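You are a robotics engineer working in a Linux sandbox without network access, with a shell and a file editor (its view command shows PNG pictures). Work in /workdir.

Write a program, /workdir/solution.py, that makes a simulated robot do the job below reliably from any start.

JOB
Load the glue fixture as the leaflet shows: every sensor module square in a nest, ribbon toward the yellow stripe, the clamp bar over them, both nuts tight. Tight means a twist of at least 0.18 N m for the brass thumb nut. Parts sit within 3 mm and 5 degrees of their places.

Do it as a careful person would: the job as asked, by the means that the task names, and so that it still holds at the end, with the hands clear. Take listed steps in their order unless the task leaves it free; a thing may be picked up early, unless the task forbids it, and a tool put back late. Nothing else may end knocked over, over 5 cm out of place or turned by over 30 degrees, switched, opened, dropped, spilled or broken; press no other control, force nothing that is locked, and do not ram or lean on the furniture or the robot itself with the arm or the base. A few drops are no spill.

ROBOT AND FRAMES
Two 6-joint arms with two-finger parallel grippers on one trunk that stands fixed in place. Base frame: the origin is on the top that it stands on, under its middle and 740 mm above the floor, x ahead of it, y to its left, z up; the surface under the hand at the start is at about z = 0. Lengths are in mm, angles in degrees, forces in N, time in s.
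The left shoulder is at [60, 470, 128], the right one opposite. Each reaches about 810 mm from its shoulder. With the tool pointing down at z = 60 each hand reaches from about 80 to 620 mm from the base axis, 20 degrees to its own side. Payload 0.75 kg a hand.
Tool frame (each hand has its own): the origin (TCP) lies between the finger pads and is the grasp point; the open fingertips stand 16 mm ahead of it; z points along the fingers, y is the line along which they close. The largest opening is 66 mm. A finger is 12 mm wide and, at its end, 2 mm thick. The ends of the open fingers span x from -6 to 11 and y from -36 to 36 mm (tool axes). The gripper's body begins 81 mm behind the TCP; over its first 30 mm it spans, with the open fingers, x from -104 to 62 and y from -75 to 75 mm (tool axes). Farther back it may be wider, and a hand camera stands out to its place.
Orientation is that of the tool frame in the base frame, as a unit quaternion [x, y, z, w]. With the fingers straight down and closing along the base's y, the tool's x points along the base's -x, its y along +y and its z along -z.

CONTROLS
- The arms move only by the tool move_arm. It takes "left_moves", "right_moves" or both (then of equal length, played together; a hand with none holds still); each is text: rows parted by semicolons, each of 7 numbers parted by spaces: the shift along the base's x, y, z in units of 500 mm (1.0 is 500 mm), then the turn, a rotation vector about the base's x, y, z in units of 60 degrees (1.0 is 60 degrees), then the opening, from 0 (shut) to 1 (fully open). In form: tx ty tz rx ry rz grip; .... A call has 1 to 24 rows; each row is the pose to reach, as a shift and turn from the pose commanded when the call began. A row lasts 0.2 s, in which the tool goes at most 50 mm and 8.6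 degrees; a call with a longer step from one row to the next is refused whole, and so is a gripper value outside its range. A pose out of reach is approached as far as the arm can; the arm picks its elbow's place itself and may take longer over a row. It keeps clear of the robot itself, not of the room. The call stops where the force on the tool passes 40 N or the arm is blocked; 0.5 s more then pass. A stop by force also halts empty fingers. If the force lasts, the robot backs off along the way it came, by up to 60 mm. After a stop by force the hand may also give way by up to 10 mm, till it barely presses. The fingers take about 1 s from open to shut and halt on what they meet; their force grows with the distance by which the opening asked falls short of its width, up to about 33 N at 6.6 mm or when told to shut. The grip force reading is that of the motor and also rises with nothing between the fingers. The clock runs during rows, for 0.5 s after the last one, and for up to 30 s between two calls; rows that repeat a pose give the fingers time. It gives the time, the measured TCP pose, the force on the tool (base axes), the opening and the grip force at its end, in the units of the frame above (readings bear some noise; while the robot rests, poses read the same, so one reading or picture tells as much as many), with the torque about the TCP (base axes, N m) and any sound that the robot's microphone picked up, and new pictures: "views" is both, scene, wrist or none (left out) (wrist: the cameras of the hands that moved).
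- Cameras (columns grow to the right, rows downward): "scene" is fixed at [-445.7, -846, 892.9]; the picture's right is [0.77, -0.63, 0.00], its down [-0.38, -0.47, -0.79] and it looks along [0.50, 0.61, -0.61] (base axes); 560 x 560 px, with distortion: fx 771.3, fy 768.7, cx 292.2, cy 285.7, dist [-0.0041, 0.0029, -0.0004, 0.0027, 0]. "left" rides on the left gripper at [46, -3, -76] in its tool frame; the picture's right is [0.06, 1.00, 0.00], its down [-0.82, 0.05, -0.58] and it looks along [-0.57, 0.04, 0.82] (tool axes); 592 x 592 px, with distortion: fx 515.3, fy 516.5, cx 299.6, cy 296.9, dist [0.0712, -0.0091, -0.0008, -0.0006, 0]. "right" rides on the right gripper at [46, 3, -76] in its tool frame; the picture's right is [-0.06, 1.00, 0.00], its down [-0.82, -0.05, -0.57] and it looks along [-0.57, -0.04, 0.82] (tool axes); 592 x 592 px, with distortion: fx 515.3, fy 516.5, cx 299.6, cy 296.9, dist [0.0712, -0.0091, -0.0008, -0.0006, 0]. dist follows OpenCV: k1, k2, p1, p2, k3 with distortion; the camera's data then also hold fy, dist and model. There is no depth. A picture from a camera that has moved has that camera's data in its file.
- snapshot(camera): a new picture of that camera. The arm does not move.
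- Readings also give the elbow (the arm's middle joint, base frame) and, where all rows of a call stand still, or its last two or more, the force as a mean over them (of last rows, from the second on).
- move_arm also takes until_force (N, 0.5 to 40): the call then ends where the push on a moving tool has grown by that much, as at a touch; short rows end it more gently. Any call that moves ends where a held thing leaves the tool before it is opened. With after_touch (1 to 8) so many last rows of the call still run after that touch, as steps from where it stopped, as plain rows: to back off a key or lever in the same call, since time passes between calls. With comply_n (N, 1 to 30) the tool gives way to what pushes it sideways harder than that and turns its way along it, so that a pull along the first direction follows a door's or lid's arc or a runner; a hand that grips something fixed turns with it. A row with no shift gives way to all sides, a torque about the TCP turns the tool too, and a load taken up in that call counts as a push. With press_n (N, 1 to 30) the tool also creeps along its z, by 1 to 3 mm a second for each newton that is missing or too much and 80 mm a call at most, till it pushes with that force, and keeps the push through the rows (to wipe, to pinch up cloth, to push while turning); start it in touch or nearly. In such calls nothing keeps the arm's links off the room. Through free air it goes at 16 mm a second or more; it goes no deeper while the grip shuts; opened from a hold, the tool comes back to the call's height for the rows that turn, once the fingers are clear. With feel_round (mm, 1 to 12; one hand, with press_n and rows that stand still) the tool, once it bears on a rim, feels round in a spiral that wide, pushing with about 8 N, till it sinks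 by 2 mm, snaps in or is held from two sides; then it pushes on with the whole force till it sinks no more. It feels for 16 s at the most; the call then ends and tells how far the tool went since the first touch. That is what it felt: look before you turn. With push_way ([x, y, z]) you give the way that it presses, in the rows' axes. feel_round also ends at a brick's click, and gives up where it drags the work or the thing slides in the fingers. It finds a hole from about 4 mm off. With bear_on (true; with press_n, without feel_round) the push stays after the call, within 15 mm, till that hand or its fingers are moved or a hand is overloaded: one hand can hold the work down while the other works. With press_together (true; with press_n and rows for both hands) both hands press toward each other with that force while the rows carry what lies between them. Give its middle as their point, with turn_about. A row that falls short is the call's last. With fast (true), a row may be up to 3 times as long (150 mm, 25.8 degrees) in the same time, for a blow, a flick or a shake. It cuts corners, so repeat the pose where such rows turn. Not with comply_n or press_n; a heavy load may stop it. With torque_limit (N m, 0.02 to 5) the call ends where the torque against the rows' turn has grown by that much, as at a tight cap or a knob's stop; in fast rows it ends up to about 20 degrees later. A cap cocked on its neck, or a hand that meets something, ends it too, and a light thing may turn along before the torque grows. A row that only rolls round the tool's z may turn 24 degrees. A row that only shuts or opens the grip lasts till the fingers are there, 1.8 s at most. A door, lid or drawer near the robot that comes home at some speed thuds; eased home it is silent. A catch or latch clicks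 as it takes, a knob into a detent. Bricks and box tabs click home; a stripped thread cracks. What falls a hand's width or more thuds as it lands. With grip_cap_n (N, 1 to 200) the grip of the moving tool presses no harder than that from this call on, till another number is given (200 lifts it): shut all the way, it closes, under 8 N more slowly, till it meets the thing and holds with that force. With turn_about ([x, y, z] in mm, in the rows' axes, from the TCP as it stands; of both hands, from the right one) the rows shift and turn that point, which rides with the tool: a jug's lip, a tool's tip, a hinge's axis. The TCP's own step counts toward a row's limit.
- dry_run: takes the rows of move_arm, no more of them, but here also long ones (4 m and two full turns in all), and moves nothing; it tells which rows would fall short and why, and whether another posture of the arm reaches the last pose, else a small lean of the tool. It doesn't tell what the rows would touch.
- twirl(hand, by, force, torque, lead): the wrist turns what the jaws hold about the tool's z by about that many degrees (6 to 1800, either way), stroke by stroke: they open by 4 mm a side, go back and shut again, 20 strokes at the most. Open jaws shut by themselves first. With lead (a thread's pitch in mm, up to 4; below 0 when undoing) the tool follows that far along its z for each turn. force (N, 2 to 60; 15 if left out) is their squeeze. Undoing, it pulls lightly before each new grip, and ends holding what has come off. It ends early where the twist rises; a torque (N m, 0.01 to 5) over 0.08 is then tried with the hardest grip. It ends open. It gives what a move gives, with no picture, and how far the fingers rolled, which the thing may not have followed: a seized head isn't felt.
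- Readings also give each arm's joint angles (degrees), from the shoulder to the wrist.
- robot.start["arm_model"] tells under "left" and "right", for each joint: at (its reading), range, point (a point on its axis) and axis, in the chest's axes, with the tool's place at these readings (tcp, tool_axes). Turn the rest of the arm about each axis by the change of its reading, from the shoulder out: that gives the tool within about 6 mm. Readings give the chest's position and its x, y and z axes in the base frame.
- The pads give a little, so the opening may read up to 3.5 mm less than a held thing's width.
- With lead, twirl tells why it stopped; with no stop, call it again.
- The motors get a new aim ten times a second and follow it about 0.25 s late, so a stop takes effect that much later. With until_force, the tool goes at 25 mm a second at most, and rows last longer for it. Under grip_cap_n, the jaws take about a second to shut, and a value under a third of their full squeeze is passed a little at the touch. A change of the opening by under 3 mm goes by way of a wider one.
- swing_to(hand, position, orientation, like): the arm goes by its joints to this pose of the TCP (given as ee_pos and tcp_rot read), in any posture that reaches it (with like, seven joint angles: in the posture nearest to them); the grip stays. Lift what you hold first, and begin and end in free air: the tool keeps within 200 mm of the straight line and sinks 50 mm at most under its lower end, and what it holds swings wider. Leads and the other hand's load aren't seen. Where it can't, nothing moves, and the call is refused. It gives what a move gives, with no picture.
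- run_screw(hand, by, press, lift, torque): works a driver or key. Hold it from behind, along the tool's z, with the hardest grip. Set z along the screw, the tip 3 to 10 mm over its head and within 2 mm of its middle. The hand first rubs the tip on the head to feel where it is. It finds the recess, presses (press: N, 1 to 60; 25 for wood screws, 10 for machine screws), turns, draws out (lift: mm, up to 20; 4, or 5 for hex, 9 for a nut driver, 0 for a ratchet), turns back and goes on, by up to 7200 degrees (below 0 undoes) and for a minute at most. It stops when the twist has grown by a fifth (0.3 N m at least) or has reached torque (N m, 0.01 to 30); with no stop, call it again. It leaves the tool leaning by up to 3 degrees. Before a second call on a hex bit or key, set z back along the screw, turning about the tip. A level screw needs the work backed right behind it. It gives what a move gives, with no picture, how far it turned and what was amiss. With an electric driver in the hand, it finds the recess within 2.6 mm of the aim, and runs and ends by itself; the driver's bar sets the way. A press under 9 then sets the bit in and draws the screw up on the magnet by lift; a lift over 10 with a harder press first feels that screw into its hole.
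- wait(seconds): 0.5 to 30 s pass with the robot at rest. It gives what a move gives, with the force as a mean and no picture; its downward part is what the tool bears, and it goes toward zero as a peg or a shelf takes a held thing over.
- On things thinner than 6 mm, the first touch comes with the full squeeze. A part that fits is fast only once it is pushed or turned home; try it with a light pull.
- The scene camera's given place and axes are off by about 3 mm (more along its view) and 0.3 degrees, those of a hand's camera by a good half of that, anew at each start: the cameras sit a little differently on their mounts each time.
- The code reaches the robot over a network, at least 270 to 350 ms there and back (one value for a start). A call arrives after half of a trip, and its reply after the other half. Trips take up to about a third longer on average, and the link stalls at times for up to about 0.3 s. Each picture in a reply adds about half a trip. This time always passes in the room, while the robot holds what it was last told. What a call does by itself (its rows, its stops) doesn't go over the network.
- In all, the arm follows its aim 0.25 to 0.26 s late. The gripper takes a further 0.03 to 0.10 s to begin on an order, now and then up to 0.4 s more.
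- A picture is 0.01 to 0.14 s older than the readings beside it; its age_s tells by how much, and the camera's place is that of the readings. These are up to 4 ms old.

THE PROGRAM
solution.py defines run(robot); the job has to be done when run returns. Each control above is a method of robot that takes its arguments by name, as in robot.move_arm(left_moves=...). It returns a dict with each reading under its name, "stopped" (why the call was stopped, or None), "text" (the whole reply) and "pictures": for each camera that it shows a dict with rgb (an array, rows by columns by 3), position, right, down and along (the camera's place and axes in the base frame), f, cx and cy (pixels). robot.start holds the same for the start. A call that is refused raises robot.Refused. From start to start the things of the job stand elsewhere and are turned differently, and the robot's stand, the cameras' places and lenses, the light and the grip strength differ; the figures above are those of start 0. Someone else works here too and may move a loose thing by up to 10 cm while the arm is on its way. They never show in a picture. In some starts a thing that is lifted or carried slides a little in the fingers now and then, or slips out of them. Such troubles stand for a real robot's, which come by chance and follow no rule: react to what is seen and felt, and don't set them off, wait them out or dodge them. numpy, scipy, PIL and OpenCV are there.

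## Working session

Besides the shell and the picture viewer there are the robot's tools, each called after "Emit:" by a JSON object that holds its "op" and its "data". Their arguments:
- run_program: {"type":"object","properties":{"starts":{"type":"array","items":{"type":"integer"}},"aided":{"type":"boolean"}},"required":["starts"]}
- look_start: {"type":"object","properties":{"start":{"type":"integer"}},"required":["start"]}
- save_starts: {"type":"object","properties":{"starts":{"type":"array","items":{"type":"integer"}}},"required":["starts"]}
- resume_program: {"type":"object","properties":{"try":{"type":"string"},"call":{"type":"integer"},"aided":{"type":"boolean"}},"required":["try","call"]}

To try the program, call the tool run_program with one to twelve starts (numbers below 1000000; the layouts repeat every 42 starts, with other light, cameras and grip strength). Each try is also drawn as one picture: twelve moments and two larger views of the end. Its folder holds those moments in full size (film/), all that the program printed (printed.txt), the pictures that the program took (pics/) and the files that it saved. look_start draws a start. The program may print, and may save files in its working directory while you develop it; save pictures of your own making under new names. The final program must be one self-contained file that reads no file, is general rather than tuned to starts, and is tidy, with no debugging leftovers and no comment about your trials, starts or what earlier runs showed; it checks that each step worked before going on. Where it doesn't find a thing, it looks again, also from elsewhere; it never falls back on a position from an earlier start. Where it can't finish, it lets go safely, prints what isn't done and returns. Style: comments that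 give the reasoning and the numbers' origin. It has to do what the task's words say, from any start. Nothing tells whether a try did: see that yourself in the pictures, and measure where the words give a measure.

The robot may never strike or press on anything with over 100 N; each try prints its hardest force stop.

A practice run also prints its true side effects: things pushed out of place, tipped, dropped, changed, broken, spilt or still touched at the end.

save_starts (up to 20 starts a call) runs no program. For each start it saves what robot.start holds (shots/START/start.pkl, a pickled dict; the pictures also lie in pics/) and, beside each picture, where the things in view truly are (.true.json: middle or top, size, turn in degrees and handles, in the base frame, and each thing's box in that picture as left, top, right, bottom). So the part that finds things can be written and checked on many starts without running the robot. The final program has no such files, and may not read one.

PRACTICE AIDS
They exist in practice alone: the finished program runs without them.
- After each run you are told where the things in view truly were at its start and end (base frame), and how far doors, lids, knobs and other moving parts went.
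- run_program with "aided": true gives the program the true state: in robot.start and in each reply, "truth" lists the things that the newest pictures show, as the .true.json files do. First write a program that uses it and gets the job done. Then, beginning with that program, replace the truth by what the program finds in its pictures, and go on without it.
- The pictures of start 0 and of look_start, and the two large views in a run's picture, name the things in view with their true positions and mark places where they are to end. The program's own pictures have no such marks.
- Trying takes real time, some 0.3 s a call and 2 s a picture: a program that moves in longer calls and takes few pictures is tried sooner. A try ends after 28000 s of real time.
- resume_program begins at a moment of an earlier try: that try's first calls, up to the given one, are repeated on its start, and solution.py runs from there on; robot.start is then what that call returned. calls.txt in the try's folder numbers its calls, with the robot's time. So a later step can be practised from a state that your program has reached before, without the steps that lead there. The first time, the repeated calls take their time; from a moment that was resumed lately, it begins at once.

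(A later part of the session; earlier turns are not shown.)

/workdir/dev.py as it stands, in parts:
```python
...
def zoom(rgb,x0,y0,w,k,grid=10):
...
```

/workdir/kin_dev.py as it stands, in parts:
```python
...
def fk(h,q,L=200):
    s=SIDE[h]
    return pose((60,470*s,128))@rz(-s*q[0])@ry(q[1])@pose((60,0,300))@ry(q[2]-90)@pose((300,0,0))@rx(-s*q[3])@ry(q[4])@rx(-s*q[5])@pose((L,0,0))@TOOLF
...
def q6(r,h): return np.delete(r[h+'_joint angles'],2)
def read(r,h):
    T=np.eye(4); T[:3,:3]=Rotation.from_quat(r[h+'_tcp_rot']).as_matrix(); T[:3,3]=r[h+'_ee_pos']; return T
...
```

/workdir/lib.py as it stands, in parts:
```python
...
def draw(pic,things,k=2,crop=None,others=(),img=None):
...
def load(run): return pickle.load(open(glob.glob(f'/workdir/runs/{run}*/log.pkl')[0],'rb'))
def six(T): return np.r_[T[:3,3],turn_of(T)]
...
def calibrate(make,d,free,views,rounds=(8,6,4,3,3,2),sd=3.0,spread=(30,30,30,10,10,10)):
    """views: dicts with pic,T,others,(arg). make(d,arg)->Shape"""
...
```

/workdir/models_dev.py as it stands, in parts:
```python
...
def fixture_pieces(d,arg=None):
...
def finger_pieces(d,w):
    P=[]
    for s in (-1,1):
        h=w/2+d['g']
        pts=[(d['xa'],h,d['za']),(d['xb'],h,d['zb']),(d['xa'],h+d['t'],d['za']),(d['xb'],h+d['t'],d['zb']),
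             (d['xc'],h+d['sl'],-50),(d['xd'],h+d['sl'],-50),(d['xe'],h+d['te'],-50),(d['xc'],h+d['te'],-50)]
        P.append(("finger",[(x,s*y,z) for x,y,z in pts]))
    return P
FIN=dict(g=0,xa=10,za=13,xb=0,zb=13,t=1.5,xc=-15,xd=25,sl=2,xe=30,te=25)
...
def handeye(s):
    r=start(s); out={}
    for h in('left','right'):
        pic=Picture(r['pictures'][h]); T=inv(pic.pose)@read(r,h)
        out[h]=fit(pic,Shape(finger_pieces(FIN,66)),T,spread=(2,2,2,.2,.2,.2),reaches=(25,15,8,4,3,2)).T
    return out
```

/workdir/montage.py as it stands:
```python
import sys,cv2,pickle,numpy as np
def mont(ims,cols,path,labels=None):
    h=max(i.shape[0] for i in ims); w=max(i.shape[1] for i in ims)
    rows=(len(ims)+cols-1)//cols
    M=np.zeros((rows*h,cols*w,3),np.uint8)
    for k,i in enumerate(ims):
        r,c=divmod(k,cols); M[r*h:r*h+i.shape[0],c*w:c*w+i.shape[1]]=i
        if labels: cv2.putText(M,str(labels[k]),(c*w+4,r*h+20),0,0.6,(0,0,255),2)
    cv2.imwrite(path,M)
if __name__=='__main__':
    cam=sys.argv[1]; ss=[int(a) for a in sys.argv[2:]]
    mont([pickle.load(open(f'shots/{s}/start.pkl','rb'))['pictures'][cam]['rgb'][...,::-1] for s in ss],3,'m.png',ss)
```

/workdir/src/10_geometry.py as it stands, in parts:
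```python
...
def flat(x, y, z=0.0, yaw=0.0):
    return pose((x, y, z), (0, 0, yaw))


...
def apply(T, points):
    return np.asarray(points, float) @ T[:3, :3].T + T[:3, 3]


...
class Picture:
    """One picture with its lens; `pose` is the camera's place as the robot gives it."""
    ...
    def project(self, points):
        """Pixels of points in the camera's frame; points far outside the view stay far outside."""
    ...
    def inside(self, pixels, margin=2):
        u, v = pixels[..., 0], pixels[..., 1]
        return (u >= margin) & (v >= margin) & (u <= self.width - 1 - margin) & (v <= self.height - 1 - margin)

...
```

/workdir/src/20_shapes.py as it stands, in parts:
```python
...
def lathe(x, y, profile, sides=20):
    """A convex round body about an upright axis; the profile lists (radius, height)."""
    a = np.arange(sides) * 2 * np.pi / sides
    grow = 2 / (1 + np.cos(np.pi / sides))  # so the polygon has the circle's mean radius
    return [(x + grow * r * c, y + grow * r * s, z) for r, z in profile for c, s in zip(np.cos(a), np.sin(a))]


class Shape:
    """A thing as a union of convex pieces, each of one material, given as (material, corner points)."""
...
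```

View /workdir/m.png

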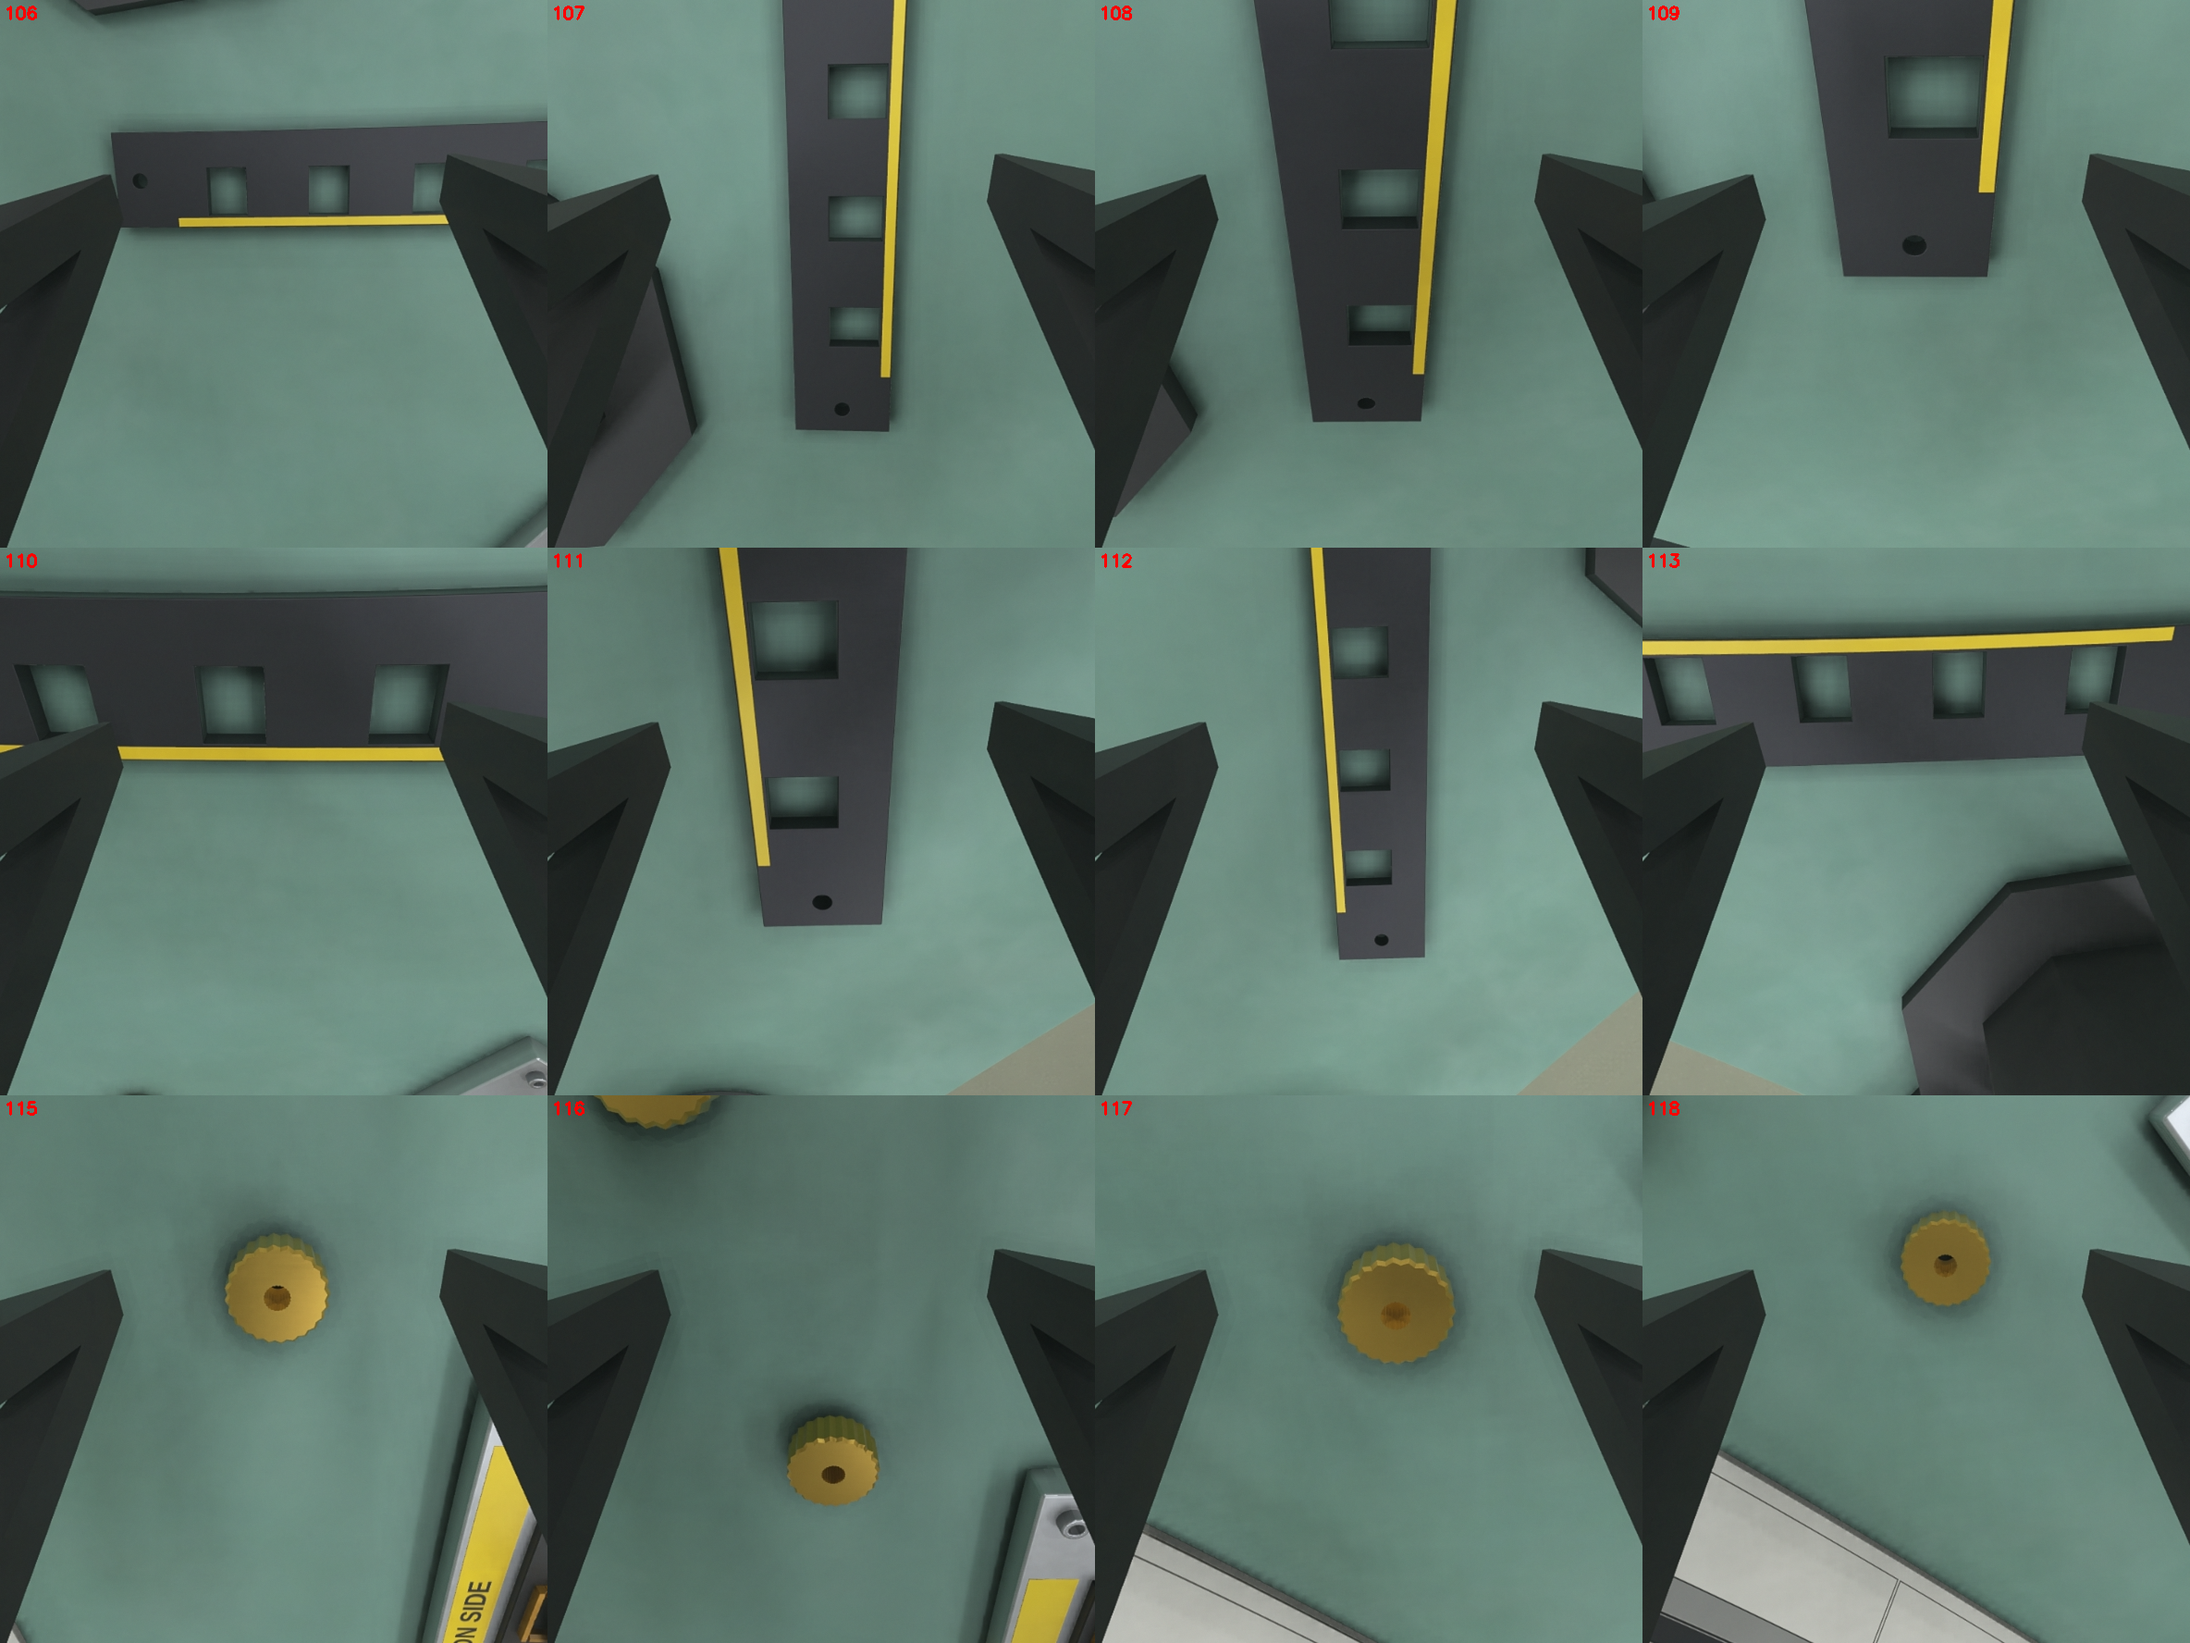

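```bash
cd /workdir; cat >> models_dev.py <<'E'
def module_pieces(d,arg=None):
    def rr(a,b,c,z): return [(sx*x,sy*y,z) for x,y in((a,b-c),(a-c,b)) for sx in(-1,1) for sy in(-1,1)]
    return [("board",box(-d['bx'],d['bx'],-d['by'],d['by'],0,d['bz'])),
      ("housing",rr(d['hx'],d['hy'],.6,d['bz'])+rr(d['hx'],d['hy'],.6,d['hz']-.5)+rr(d['hx']-.5,d['hy']-.5,.6,d['hz'])),
      ("board",box(d['g0'],d['g1'],d['g2'],d['g3'],d['hz'],d['hz']+.3)),
      ("housing",lathe(d['lx'],0,[(d['rr'],d['hz']),(d['rr'],d['rz'])])),
      ("lens",lathe(d['lx'],0,[(d['cr'],d['rz']),(d['lr'],d['cz'])])),
      ("lens",lathe(d['lx'],0,[(d['lr'],d['cz']),(d['lr'],d['lz'])])),
      ("chip",box(d['k0'],d['k1'],d['k2'],d['k3'],d['hz'],d['hz']+1)),
      ("plug",box(d['u0'],d['u1'],d['u2'],d['u3'],d['hz']+1,d['hz']+2.2)),
      ("ribbon",box(d['w0'],d['w0']+.5,d['w2'],d['w3'],d['hz']+2.2,d['wz']))]
MOD=dict(bx=17,by=11,bz=1.6,hx=16.5,hy=10.5,hz=12,g0=-15.5,g1=-6.5,g2=-9.5,g3=-1,lx=4.5,rr=8,rz=14,cr=7.3,lr=5,cz=17,lz=26,k0=12.5,k1=16,k2=-1,k3=7,u0=13,u1=15,u2=0,u3=6,w0=13.5,w2=1,w3=5,wz=27)
def bar_pieces(d,arg=None):
    # x across the bar toward its yellow edge, y along it
    P=[]; w,l,t=d['w'],d['l'],d['t']
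    ys=[-l]+[y+s*d['wy'] for y in np.array([-1.5,-.5,.5,1.5])*50 for s in(-1,1)]+[l]
    for m,z0,z1 in(("bar side",0,t-.3),("bar",t-.3,t)):
        P+=[(m,box(-w,d['w0'],-l,l,z0,z1)),(m,box(d['w1'],w,-l,l,z0,z1))]
        P+=[(m,box(d['w0'],d['w1'],a,b,z0,z1)) for a,b in zip(ys[::2],ys[1::2])]
    P.append(("stripe",box(d['s0'],d['s1'],-d['sy'],d['sy'],t,t+.2)))
    P+=[("bar side",lathe(0,s*d['hy'],[(d['hr'],t),(d['hr'],t+.05)],12)) for s in(-1,1)]
    return P
BAR=dict(w=23,l=130,t=8,wy=10,w0=-5,w1=17,s0=18.5,s1=23,sy=100,hy=118,hr=3.5)
def nut_pieces(d,arg=None):
    return [("brass side",lathe(0,0,[(d['r'],d['z0']),(d['r'],d['h']-1)],24)),("brass",lathe(0,0,[(d['r'],d['h']-1),(d['r']-d['c'],d['h'])],24)),
       ("bore",lathe(0,0,[(d['b'],d['h']),(d['b'],d['h']+.05)],12))]
NUT=dict(r=12.7,z0=0,h=15,c=.8,b=3.2)
E
cat > t7.py <<'E'
from kin_dev import *
exec(open('models_dev.py').read())
dF,fv=pickle.load(open('fixcal.pkl','rb')); HE=handeye(0); F=Shape(fixture_pieces(dF))
OFF={'left':[-0.62,0.12,0.11,0.55,0.52,-1.22],'right':[0.24,0.45,-1,-1.95,1.51,-0.87]}
L5=load('005'); L=load('006'); FG=Shape(finger_pieces(FIN,66))
def view(r,W,spread):
    h=r['cmd'][0]; pic=Picture(r['pictures'][h]); q=q6(r,h)
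    tool=fk(h,q+OFF[h])@inv(fk(h,q))@read(r,h); T=HE[h]@inv(tool)@W
    return dict(pic=pic,T=T,prior=T,others=[(FG,HE[h])],spread=spread)
which=sys.argv[1]
if which=='mod':
    views=[view(r,flat(372,141,0,147),(1.5,1.5,1,.4,.4,1)) for r in [L5[10],L5[11],L5[12]]+[r for r in L[1:] if r['tag']=='mod']]
    for v in fv:
        T=v['T']@flat(2,-26,20,-81); p=v['pic'].project(T[:3,3])
        if v['pic'].inside(p,60) and T[2,3]<190: views.append(dict(pic=v['pic'],T=T,prior=T,others=[v['others'][0],(F,v['T'])],spread=(.5,.5,.3,.3,.3,.5)))
    mk,d,free=module_pieces,MOD,[k for k in MOD if k not in ()]
if which=='bar':
    views=[view(r,flat(139,-277,0,38),(3,3,2,.7,.7,1)) for r in [L5[14],L5[15]]+[r for r in L[1:] if r['tag']=='bar']]
    mk,d,free=bar_pieces,BAR,list(BAR)
if which=='nut':
    views=[view(r,flat(369,-101,0,0),(2,2,1,.4,.4,.1)) for r in [L5[16],L5[17],L5[18]]+[r for r in L[1:] if r['tag']=='nut']]
    mk,d,free=nut_pieces,NUT,['r','z0','c','b']
for v in views: v['T']=fit(v['pic'],Shape(mk(d)),v['T'],v['others'],spread=v['spread'],reaches=(20,12,8)).T
d=calibrate(mk,d,free,views,rounds=(6,5,4,3,3,2,2,2),sd=1.5)
S=Shape(mk(d))
for v in views: print(six(inv(v['prior'])@v['T']),round(v['share'],2))
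if which=='bar': mont([draw(v['pic'],[(S,v['T'])],1,others=v['others']) for v in views[:9]],3,'m.png')
else: mont([draw(v['pic'],[(S,v['T'])],2.5,crop=(*v['pic'].project(apply(v['T'],[0,0,12])),90),others=v['others']) for v in views[:16]],4,'m.png')
E
python3 t7.py bar; cp m.png m2.png; python3 t7.py nut; cp m.png m3.png;  python3 t7.py mod
```

```text
reach 6 share 0.698 step 0.55
reach 5 share 0.767 step 0.17
reach 4 share 0.766 step 0.06
reach 3 share 0.768 step 0.04
reach 3 share 0.765 step 0.01
reach 2 share 0.761 step 0.03
reach 2 share 0.762 step 0.03
reach 2 share 0.759 step 0.05
w=22.88(0.03), l=129.72(0.12), t=8.00(0.09), wy=9.74(0.02), w0=-5.92(0.06), w1=17.09(0.04), s0=18.23(0.03), s1=22.46(0.04), sy=100.00(0.13), hy=117.82(0.11), hr=3.65(0.06)
[-1.83  3.62  2.63  0.04 -0.1  -0.45] 0.65
[-0.08  2.42  2.14 -0.06 -1.56 -0.73] 0.78
[-0.29  4.45  2.77  0.35 -0.13 -0.39] 0.7
[ 1.73  3.26  3.71  0.42 -0.34 -0.51] 0.7
[-0.15  2.06  1.86  0.16  0.01 -0.72] 0.76
[ 0.64  1.23  3.06  0.24 -0.07 -0.66] 0.83
[-0.18  1.95  1.71  0.04 -2.12 -0.58] 0.8
[-0.19  2.23  1.4  -0.15  0.02 -0.69] 0.8
[-1.84  3.3   1.65  0.05  0.09 -0.43] 0.69
[-1.1   2.84  2.71  0.07 -0.36 -0.46] 0.87
reach 6 share 0.589 step 1.69
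reach 5 share 0.623 step 0.92
reach 4 share 0.656 step 0.39
reach 3 share 0.673 step 0.21
reach 3 share 0.672 step 0.15
reach 2 share 0.671 step 0.04
reach 2 share 0.672 step 0.01
reach 2 share 0.67 step 0.03
r=12.77(0.05), z0=3.43(0.28), c=0.86(0.17), b=3.29(0.04)
[-0.  0.  0.  0.  0. -0.] 0.0
[ 0.96 -0.96 -0.1  -0.   -0.03  0.  ] 0.72
[-0.66  0.62 -0.63  0.04  0.13  0.  ] 0.87
[ 0.68 -0.98  0.07  0.07  0.    0.  ] 0.8
[ 0.65 -0.26  0.61  0.05  0.02  0.  ] 0.85
[ 0.92 -1.16 -0.12 -0.02 -0.    0.01] 0.65
[ 0.25 -0.31 -0.16 -0.   -0.    0.  ] 0.81
reach 6 share 0.557 step 1.13
reach 5 share 0.72 step 1.16
reach 4 share 0.723 step 0.25
reach 3 share 0.73 step 0.76
reach 3 share 0.802 step 0.44
reach 2 share 0.812 step 0.07
reach 2 share 0.813 step 0.04
reach 2 share 0.812 step 0.04
bx=16.89(0.06), by=10.93(0.05), bz=2.88(0.13), hx=16.24(0.03), hy=10.13(0.02), hz=11.31(0.12), g0=-15.22(0.05), g1=-5.63(0.05), g2=-8.97(0.04), g3=-0.74(0.04), lx=3.47(0.03), rr=8.18(0.08), rz=16.41(0.12), cr=7.31(0.02), lr=4.97(0.05), cz=17.00(1.50), lz=25.63(0.15), k0=12.35(0.08), k1=15.93(0.06), k2=-0.96(0.06), k3=6.81(0.06), u0=13.35(0.07), u1=14.91(0.07), u2=0.38(0.10), u3=5.55(0.10), w0=12.86(0.07), w2=0.95(0.14), w3=4.58(0.10), wz=25.22(0.36)
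[ 0.56  0.23 -0.35  0.04 -0.12  0.07] 0.92
[ 0.81 -0.29 -0.2   0.17 -0.13 -0.31] 0.92
[ 1.08 -0.68  0.16  0.14 -0.18 -0.31] 0.92
[ 0.78 -0.66  0.01  0.26 -0.14 -0.45] 0.83
[ 0.96 -0.79 -0.32  0.25 -0.07 -0.34] 0.9
[ 1.14 -0.79  0.08  0.09 -0.15 -0.3 ] 0.86
[ 0.9  -0.36 -0.43  0.21 -0.1  -0.36] 0.86
[ 0.99 -0.86 -0.32  0.06 -0.1  -0.41] 0.85
[ 1.33 -0.8  -0.15  0.04 -0.12 -0.24] 0.84
[ 0.63 -1.11  0.03 -0.06 -0.03 -0.23] 0.84
[ 0.37 -0.78 -0.21  0.12  0.16 -0.34] 0.78
[ 0.27 -0.79  0.4   0.21  0.04 -0.25] 0.77
[-0.05 -0.    0.02  0.13  0.03  0.05] 0.8
[-0.12  0.15 -0.03  0.09  0.05  0.04] 0.78
[-0.13  0.3   0.01  0.01  0.04  0.04] 0.72
[-0.14  0.32 -0.04  0.04 -0.01  0.07] 0.81
[-0.06  0.39 -0.09 -0.01 -0.02  0.06] 0.69
[-0.18  0.15 -0.02 -0.02 -0.02  0.06] 0.82
[0.05 0.04 0.   0.03 0.01 0.05] 0.8
[ 0.2   0.37 -0.08 -0.02 -0.02 -0.11] 0.7
[ 0.1  -0.06 -0.12  0.11 -0.04  0.07] 0.75
[-0.04  0.03  0.05  0.07 -0.04 -0.11] 0.7
```

View /workdir/m.png

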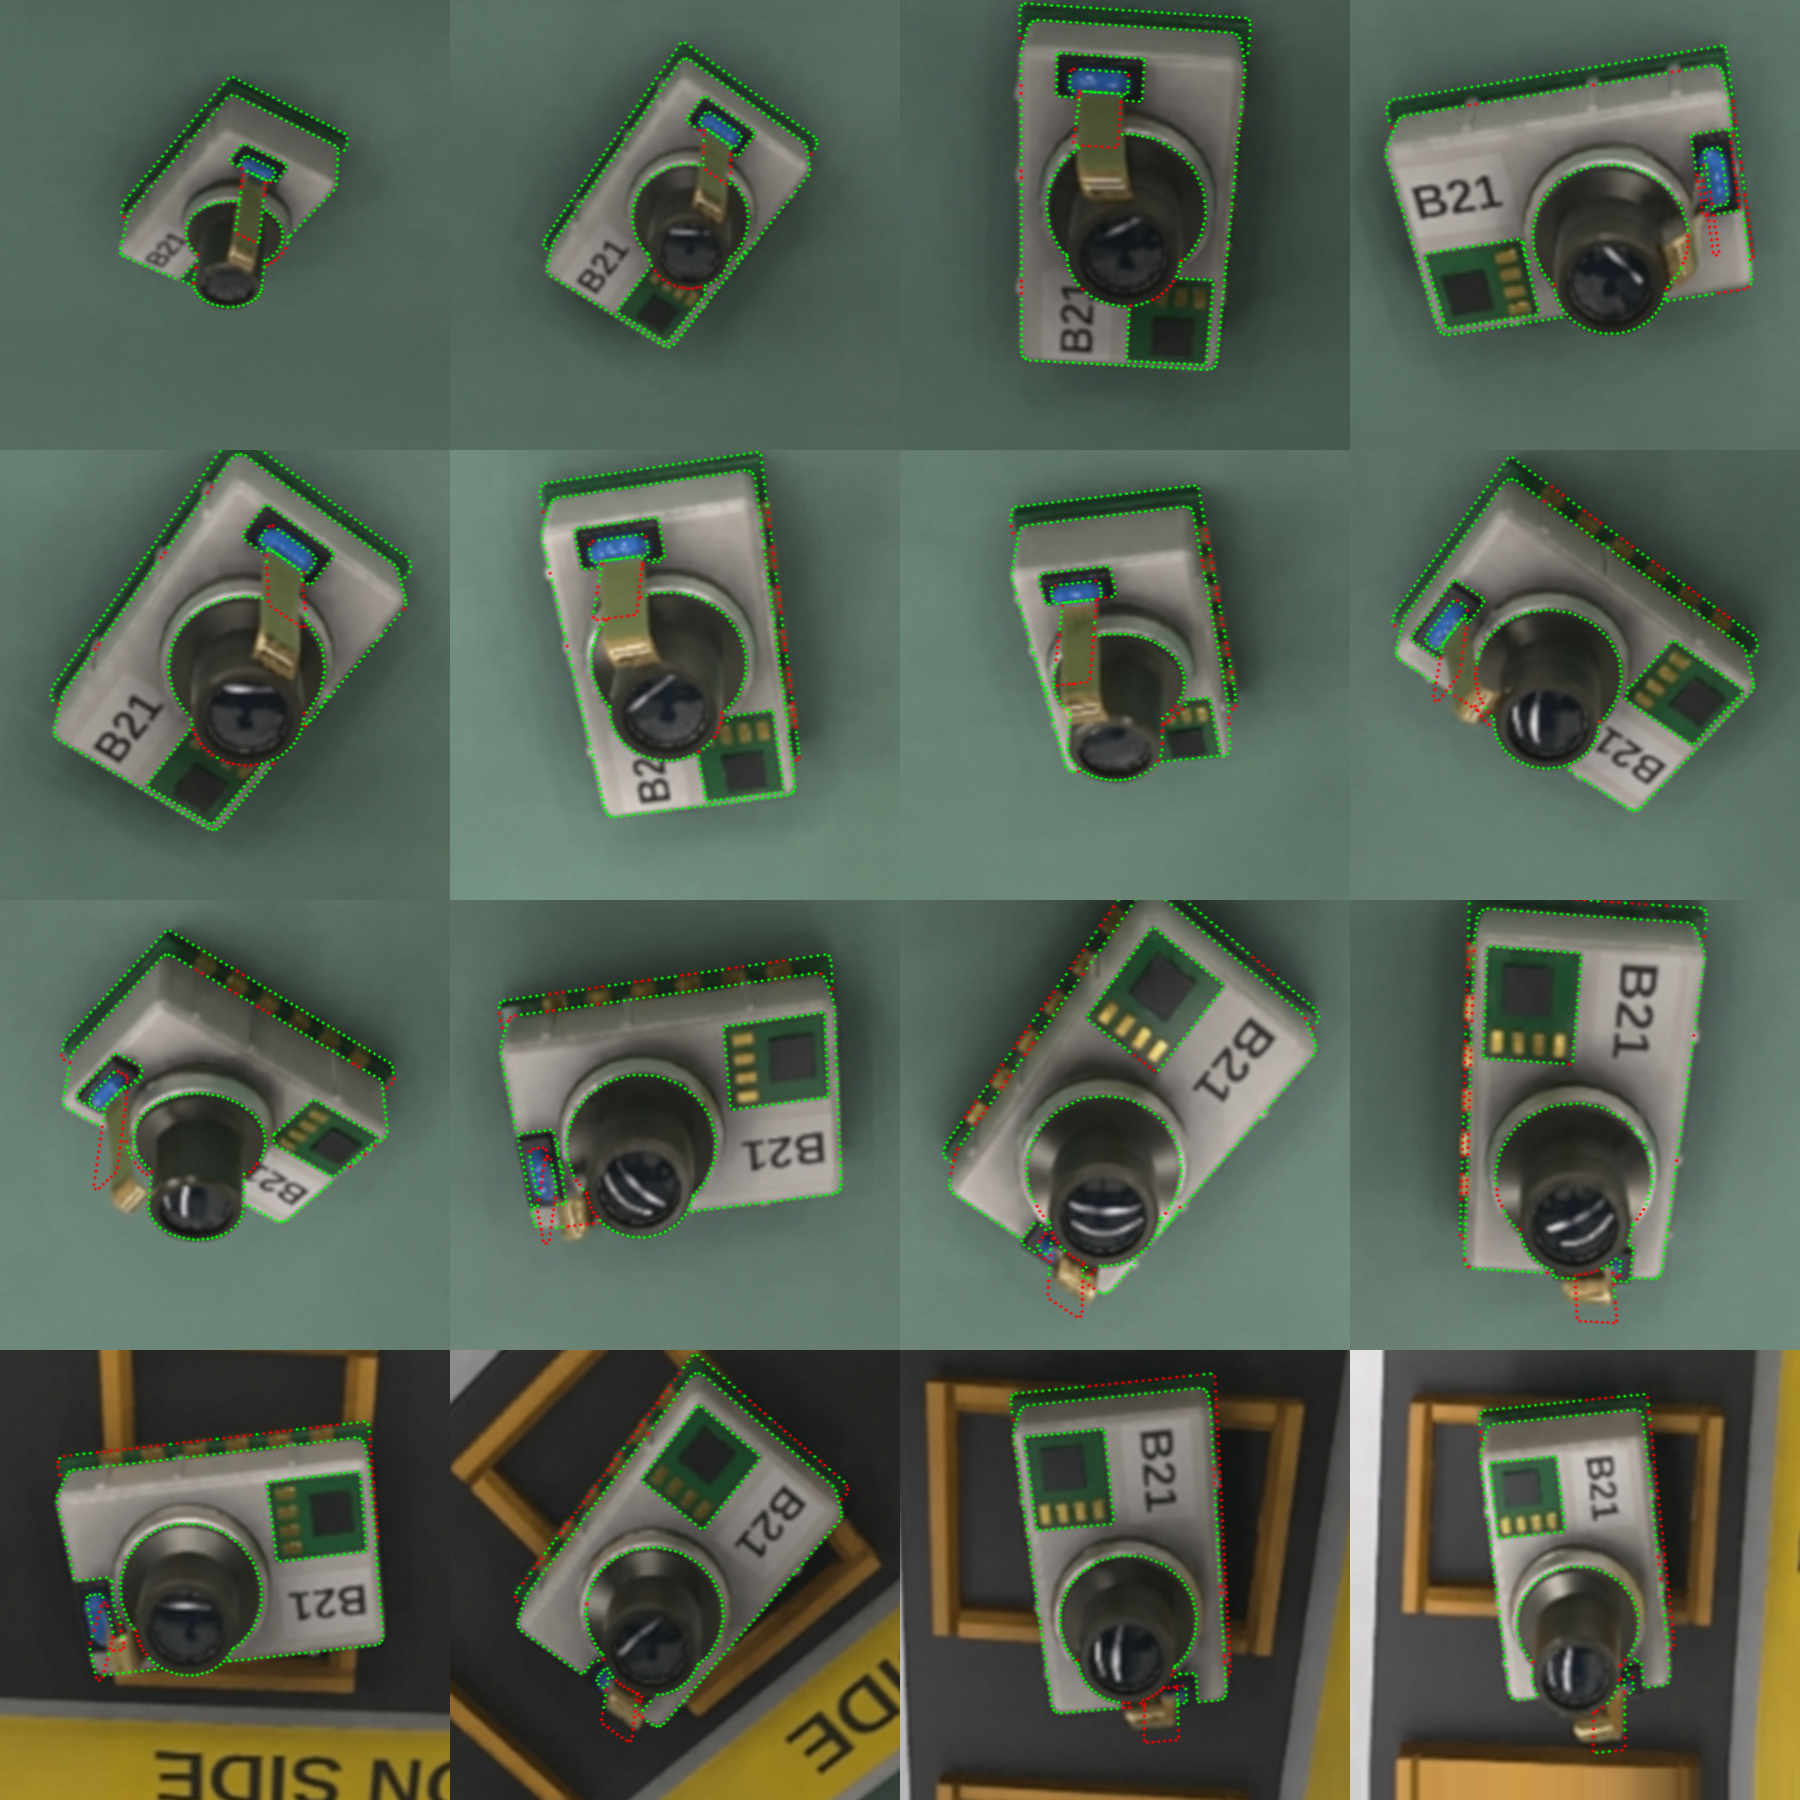

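```bash
cd /workdir; python3 -c "
from lib import *
L=load('006'); L5=load('005')
def im(L,k): return list(L[k]['pictures'].values())[0]['rgb']
ks=[k for k,r in enumerate(L) if r.get('tag')=='fix']
a=[zoom(im(L,ks[4]),400,500,90,6),zoom(im(L,116),250,330,130,4),zoom(im(L,109),250,210,130,4),zoom(im(L,ks[2]),260,260,135,4)]
mont(a,4,'m.png')
i=cv2.imread('m.png'); j=cv2.imread('m3.png'); j=cv2.resize(j,None,fx=i.shape[1]/j.shape[1],fy=i.shape[1]/j.shape[1]); cv2.imwrite('m.png',np.vstack([i,j]))
"
```

```text
(no output)
```

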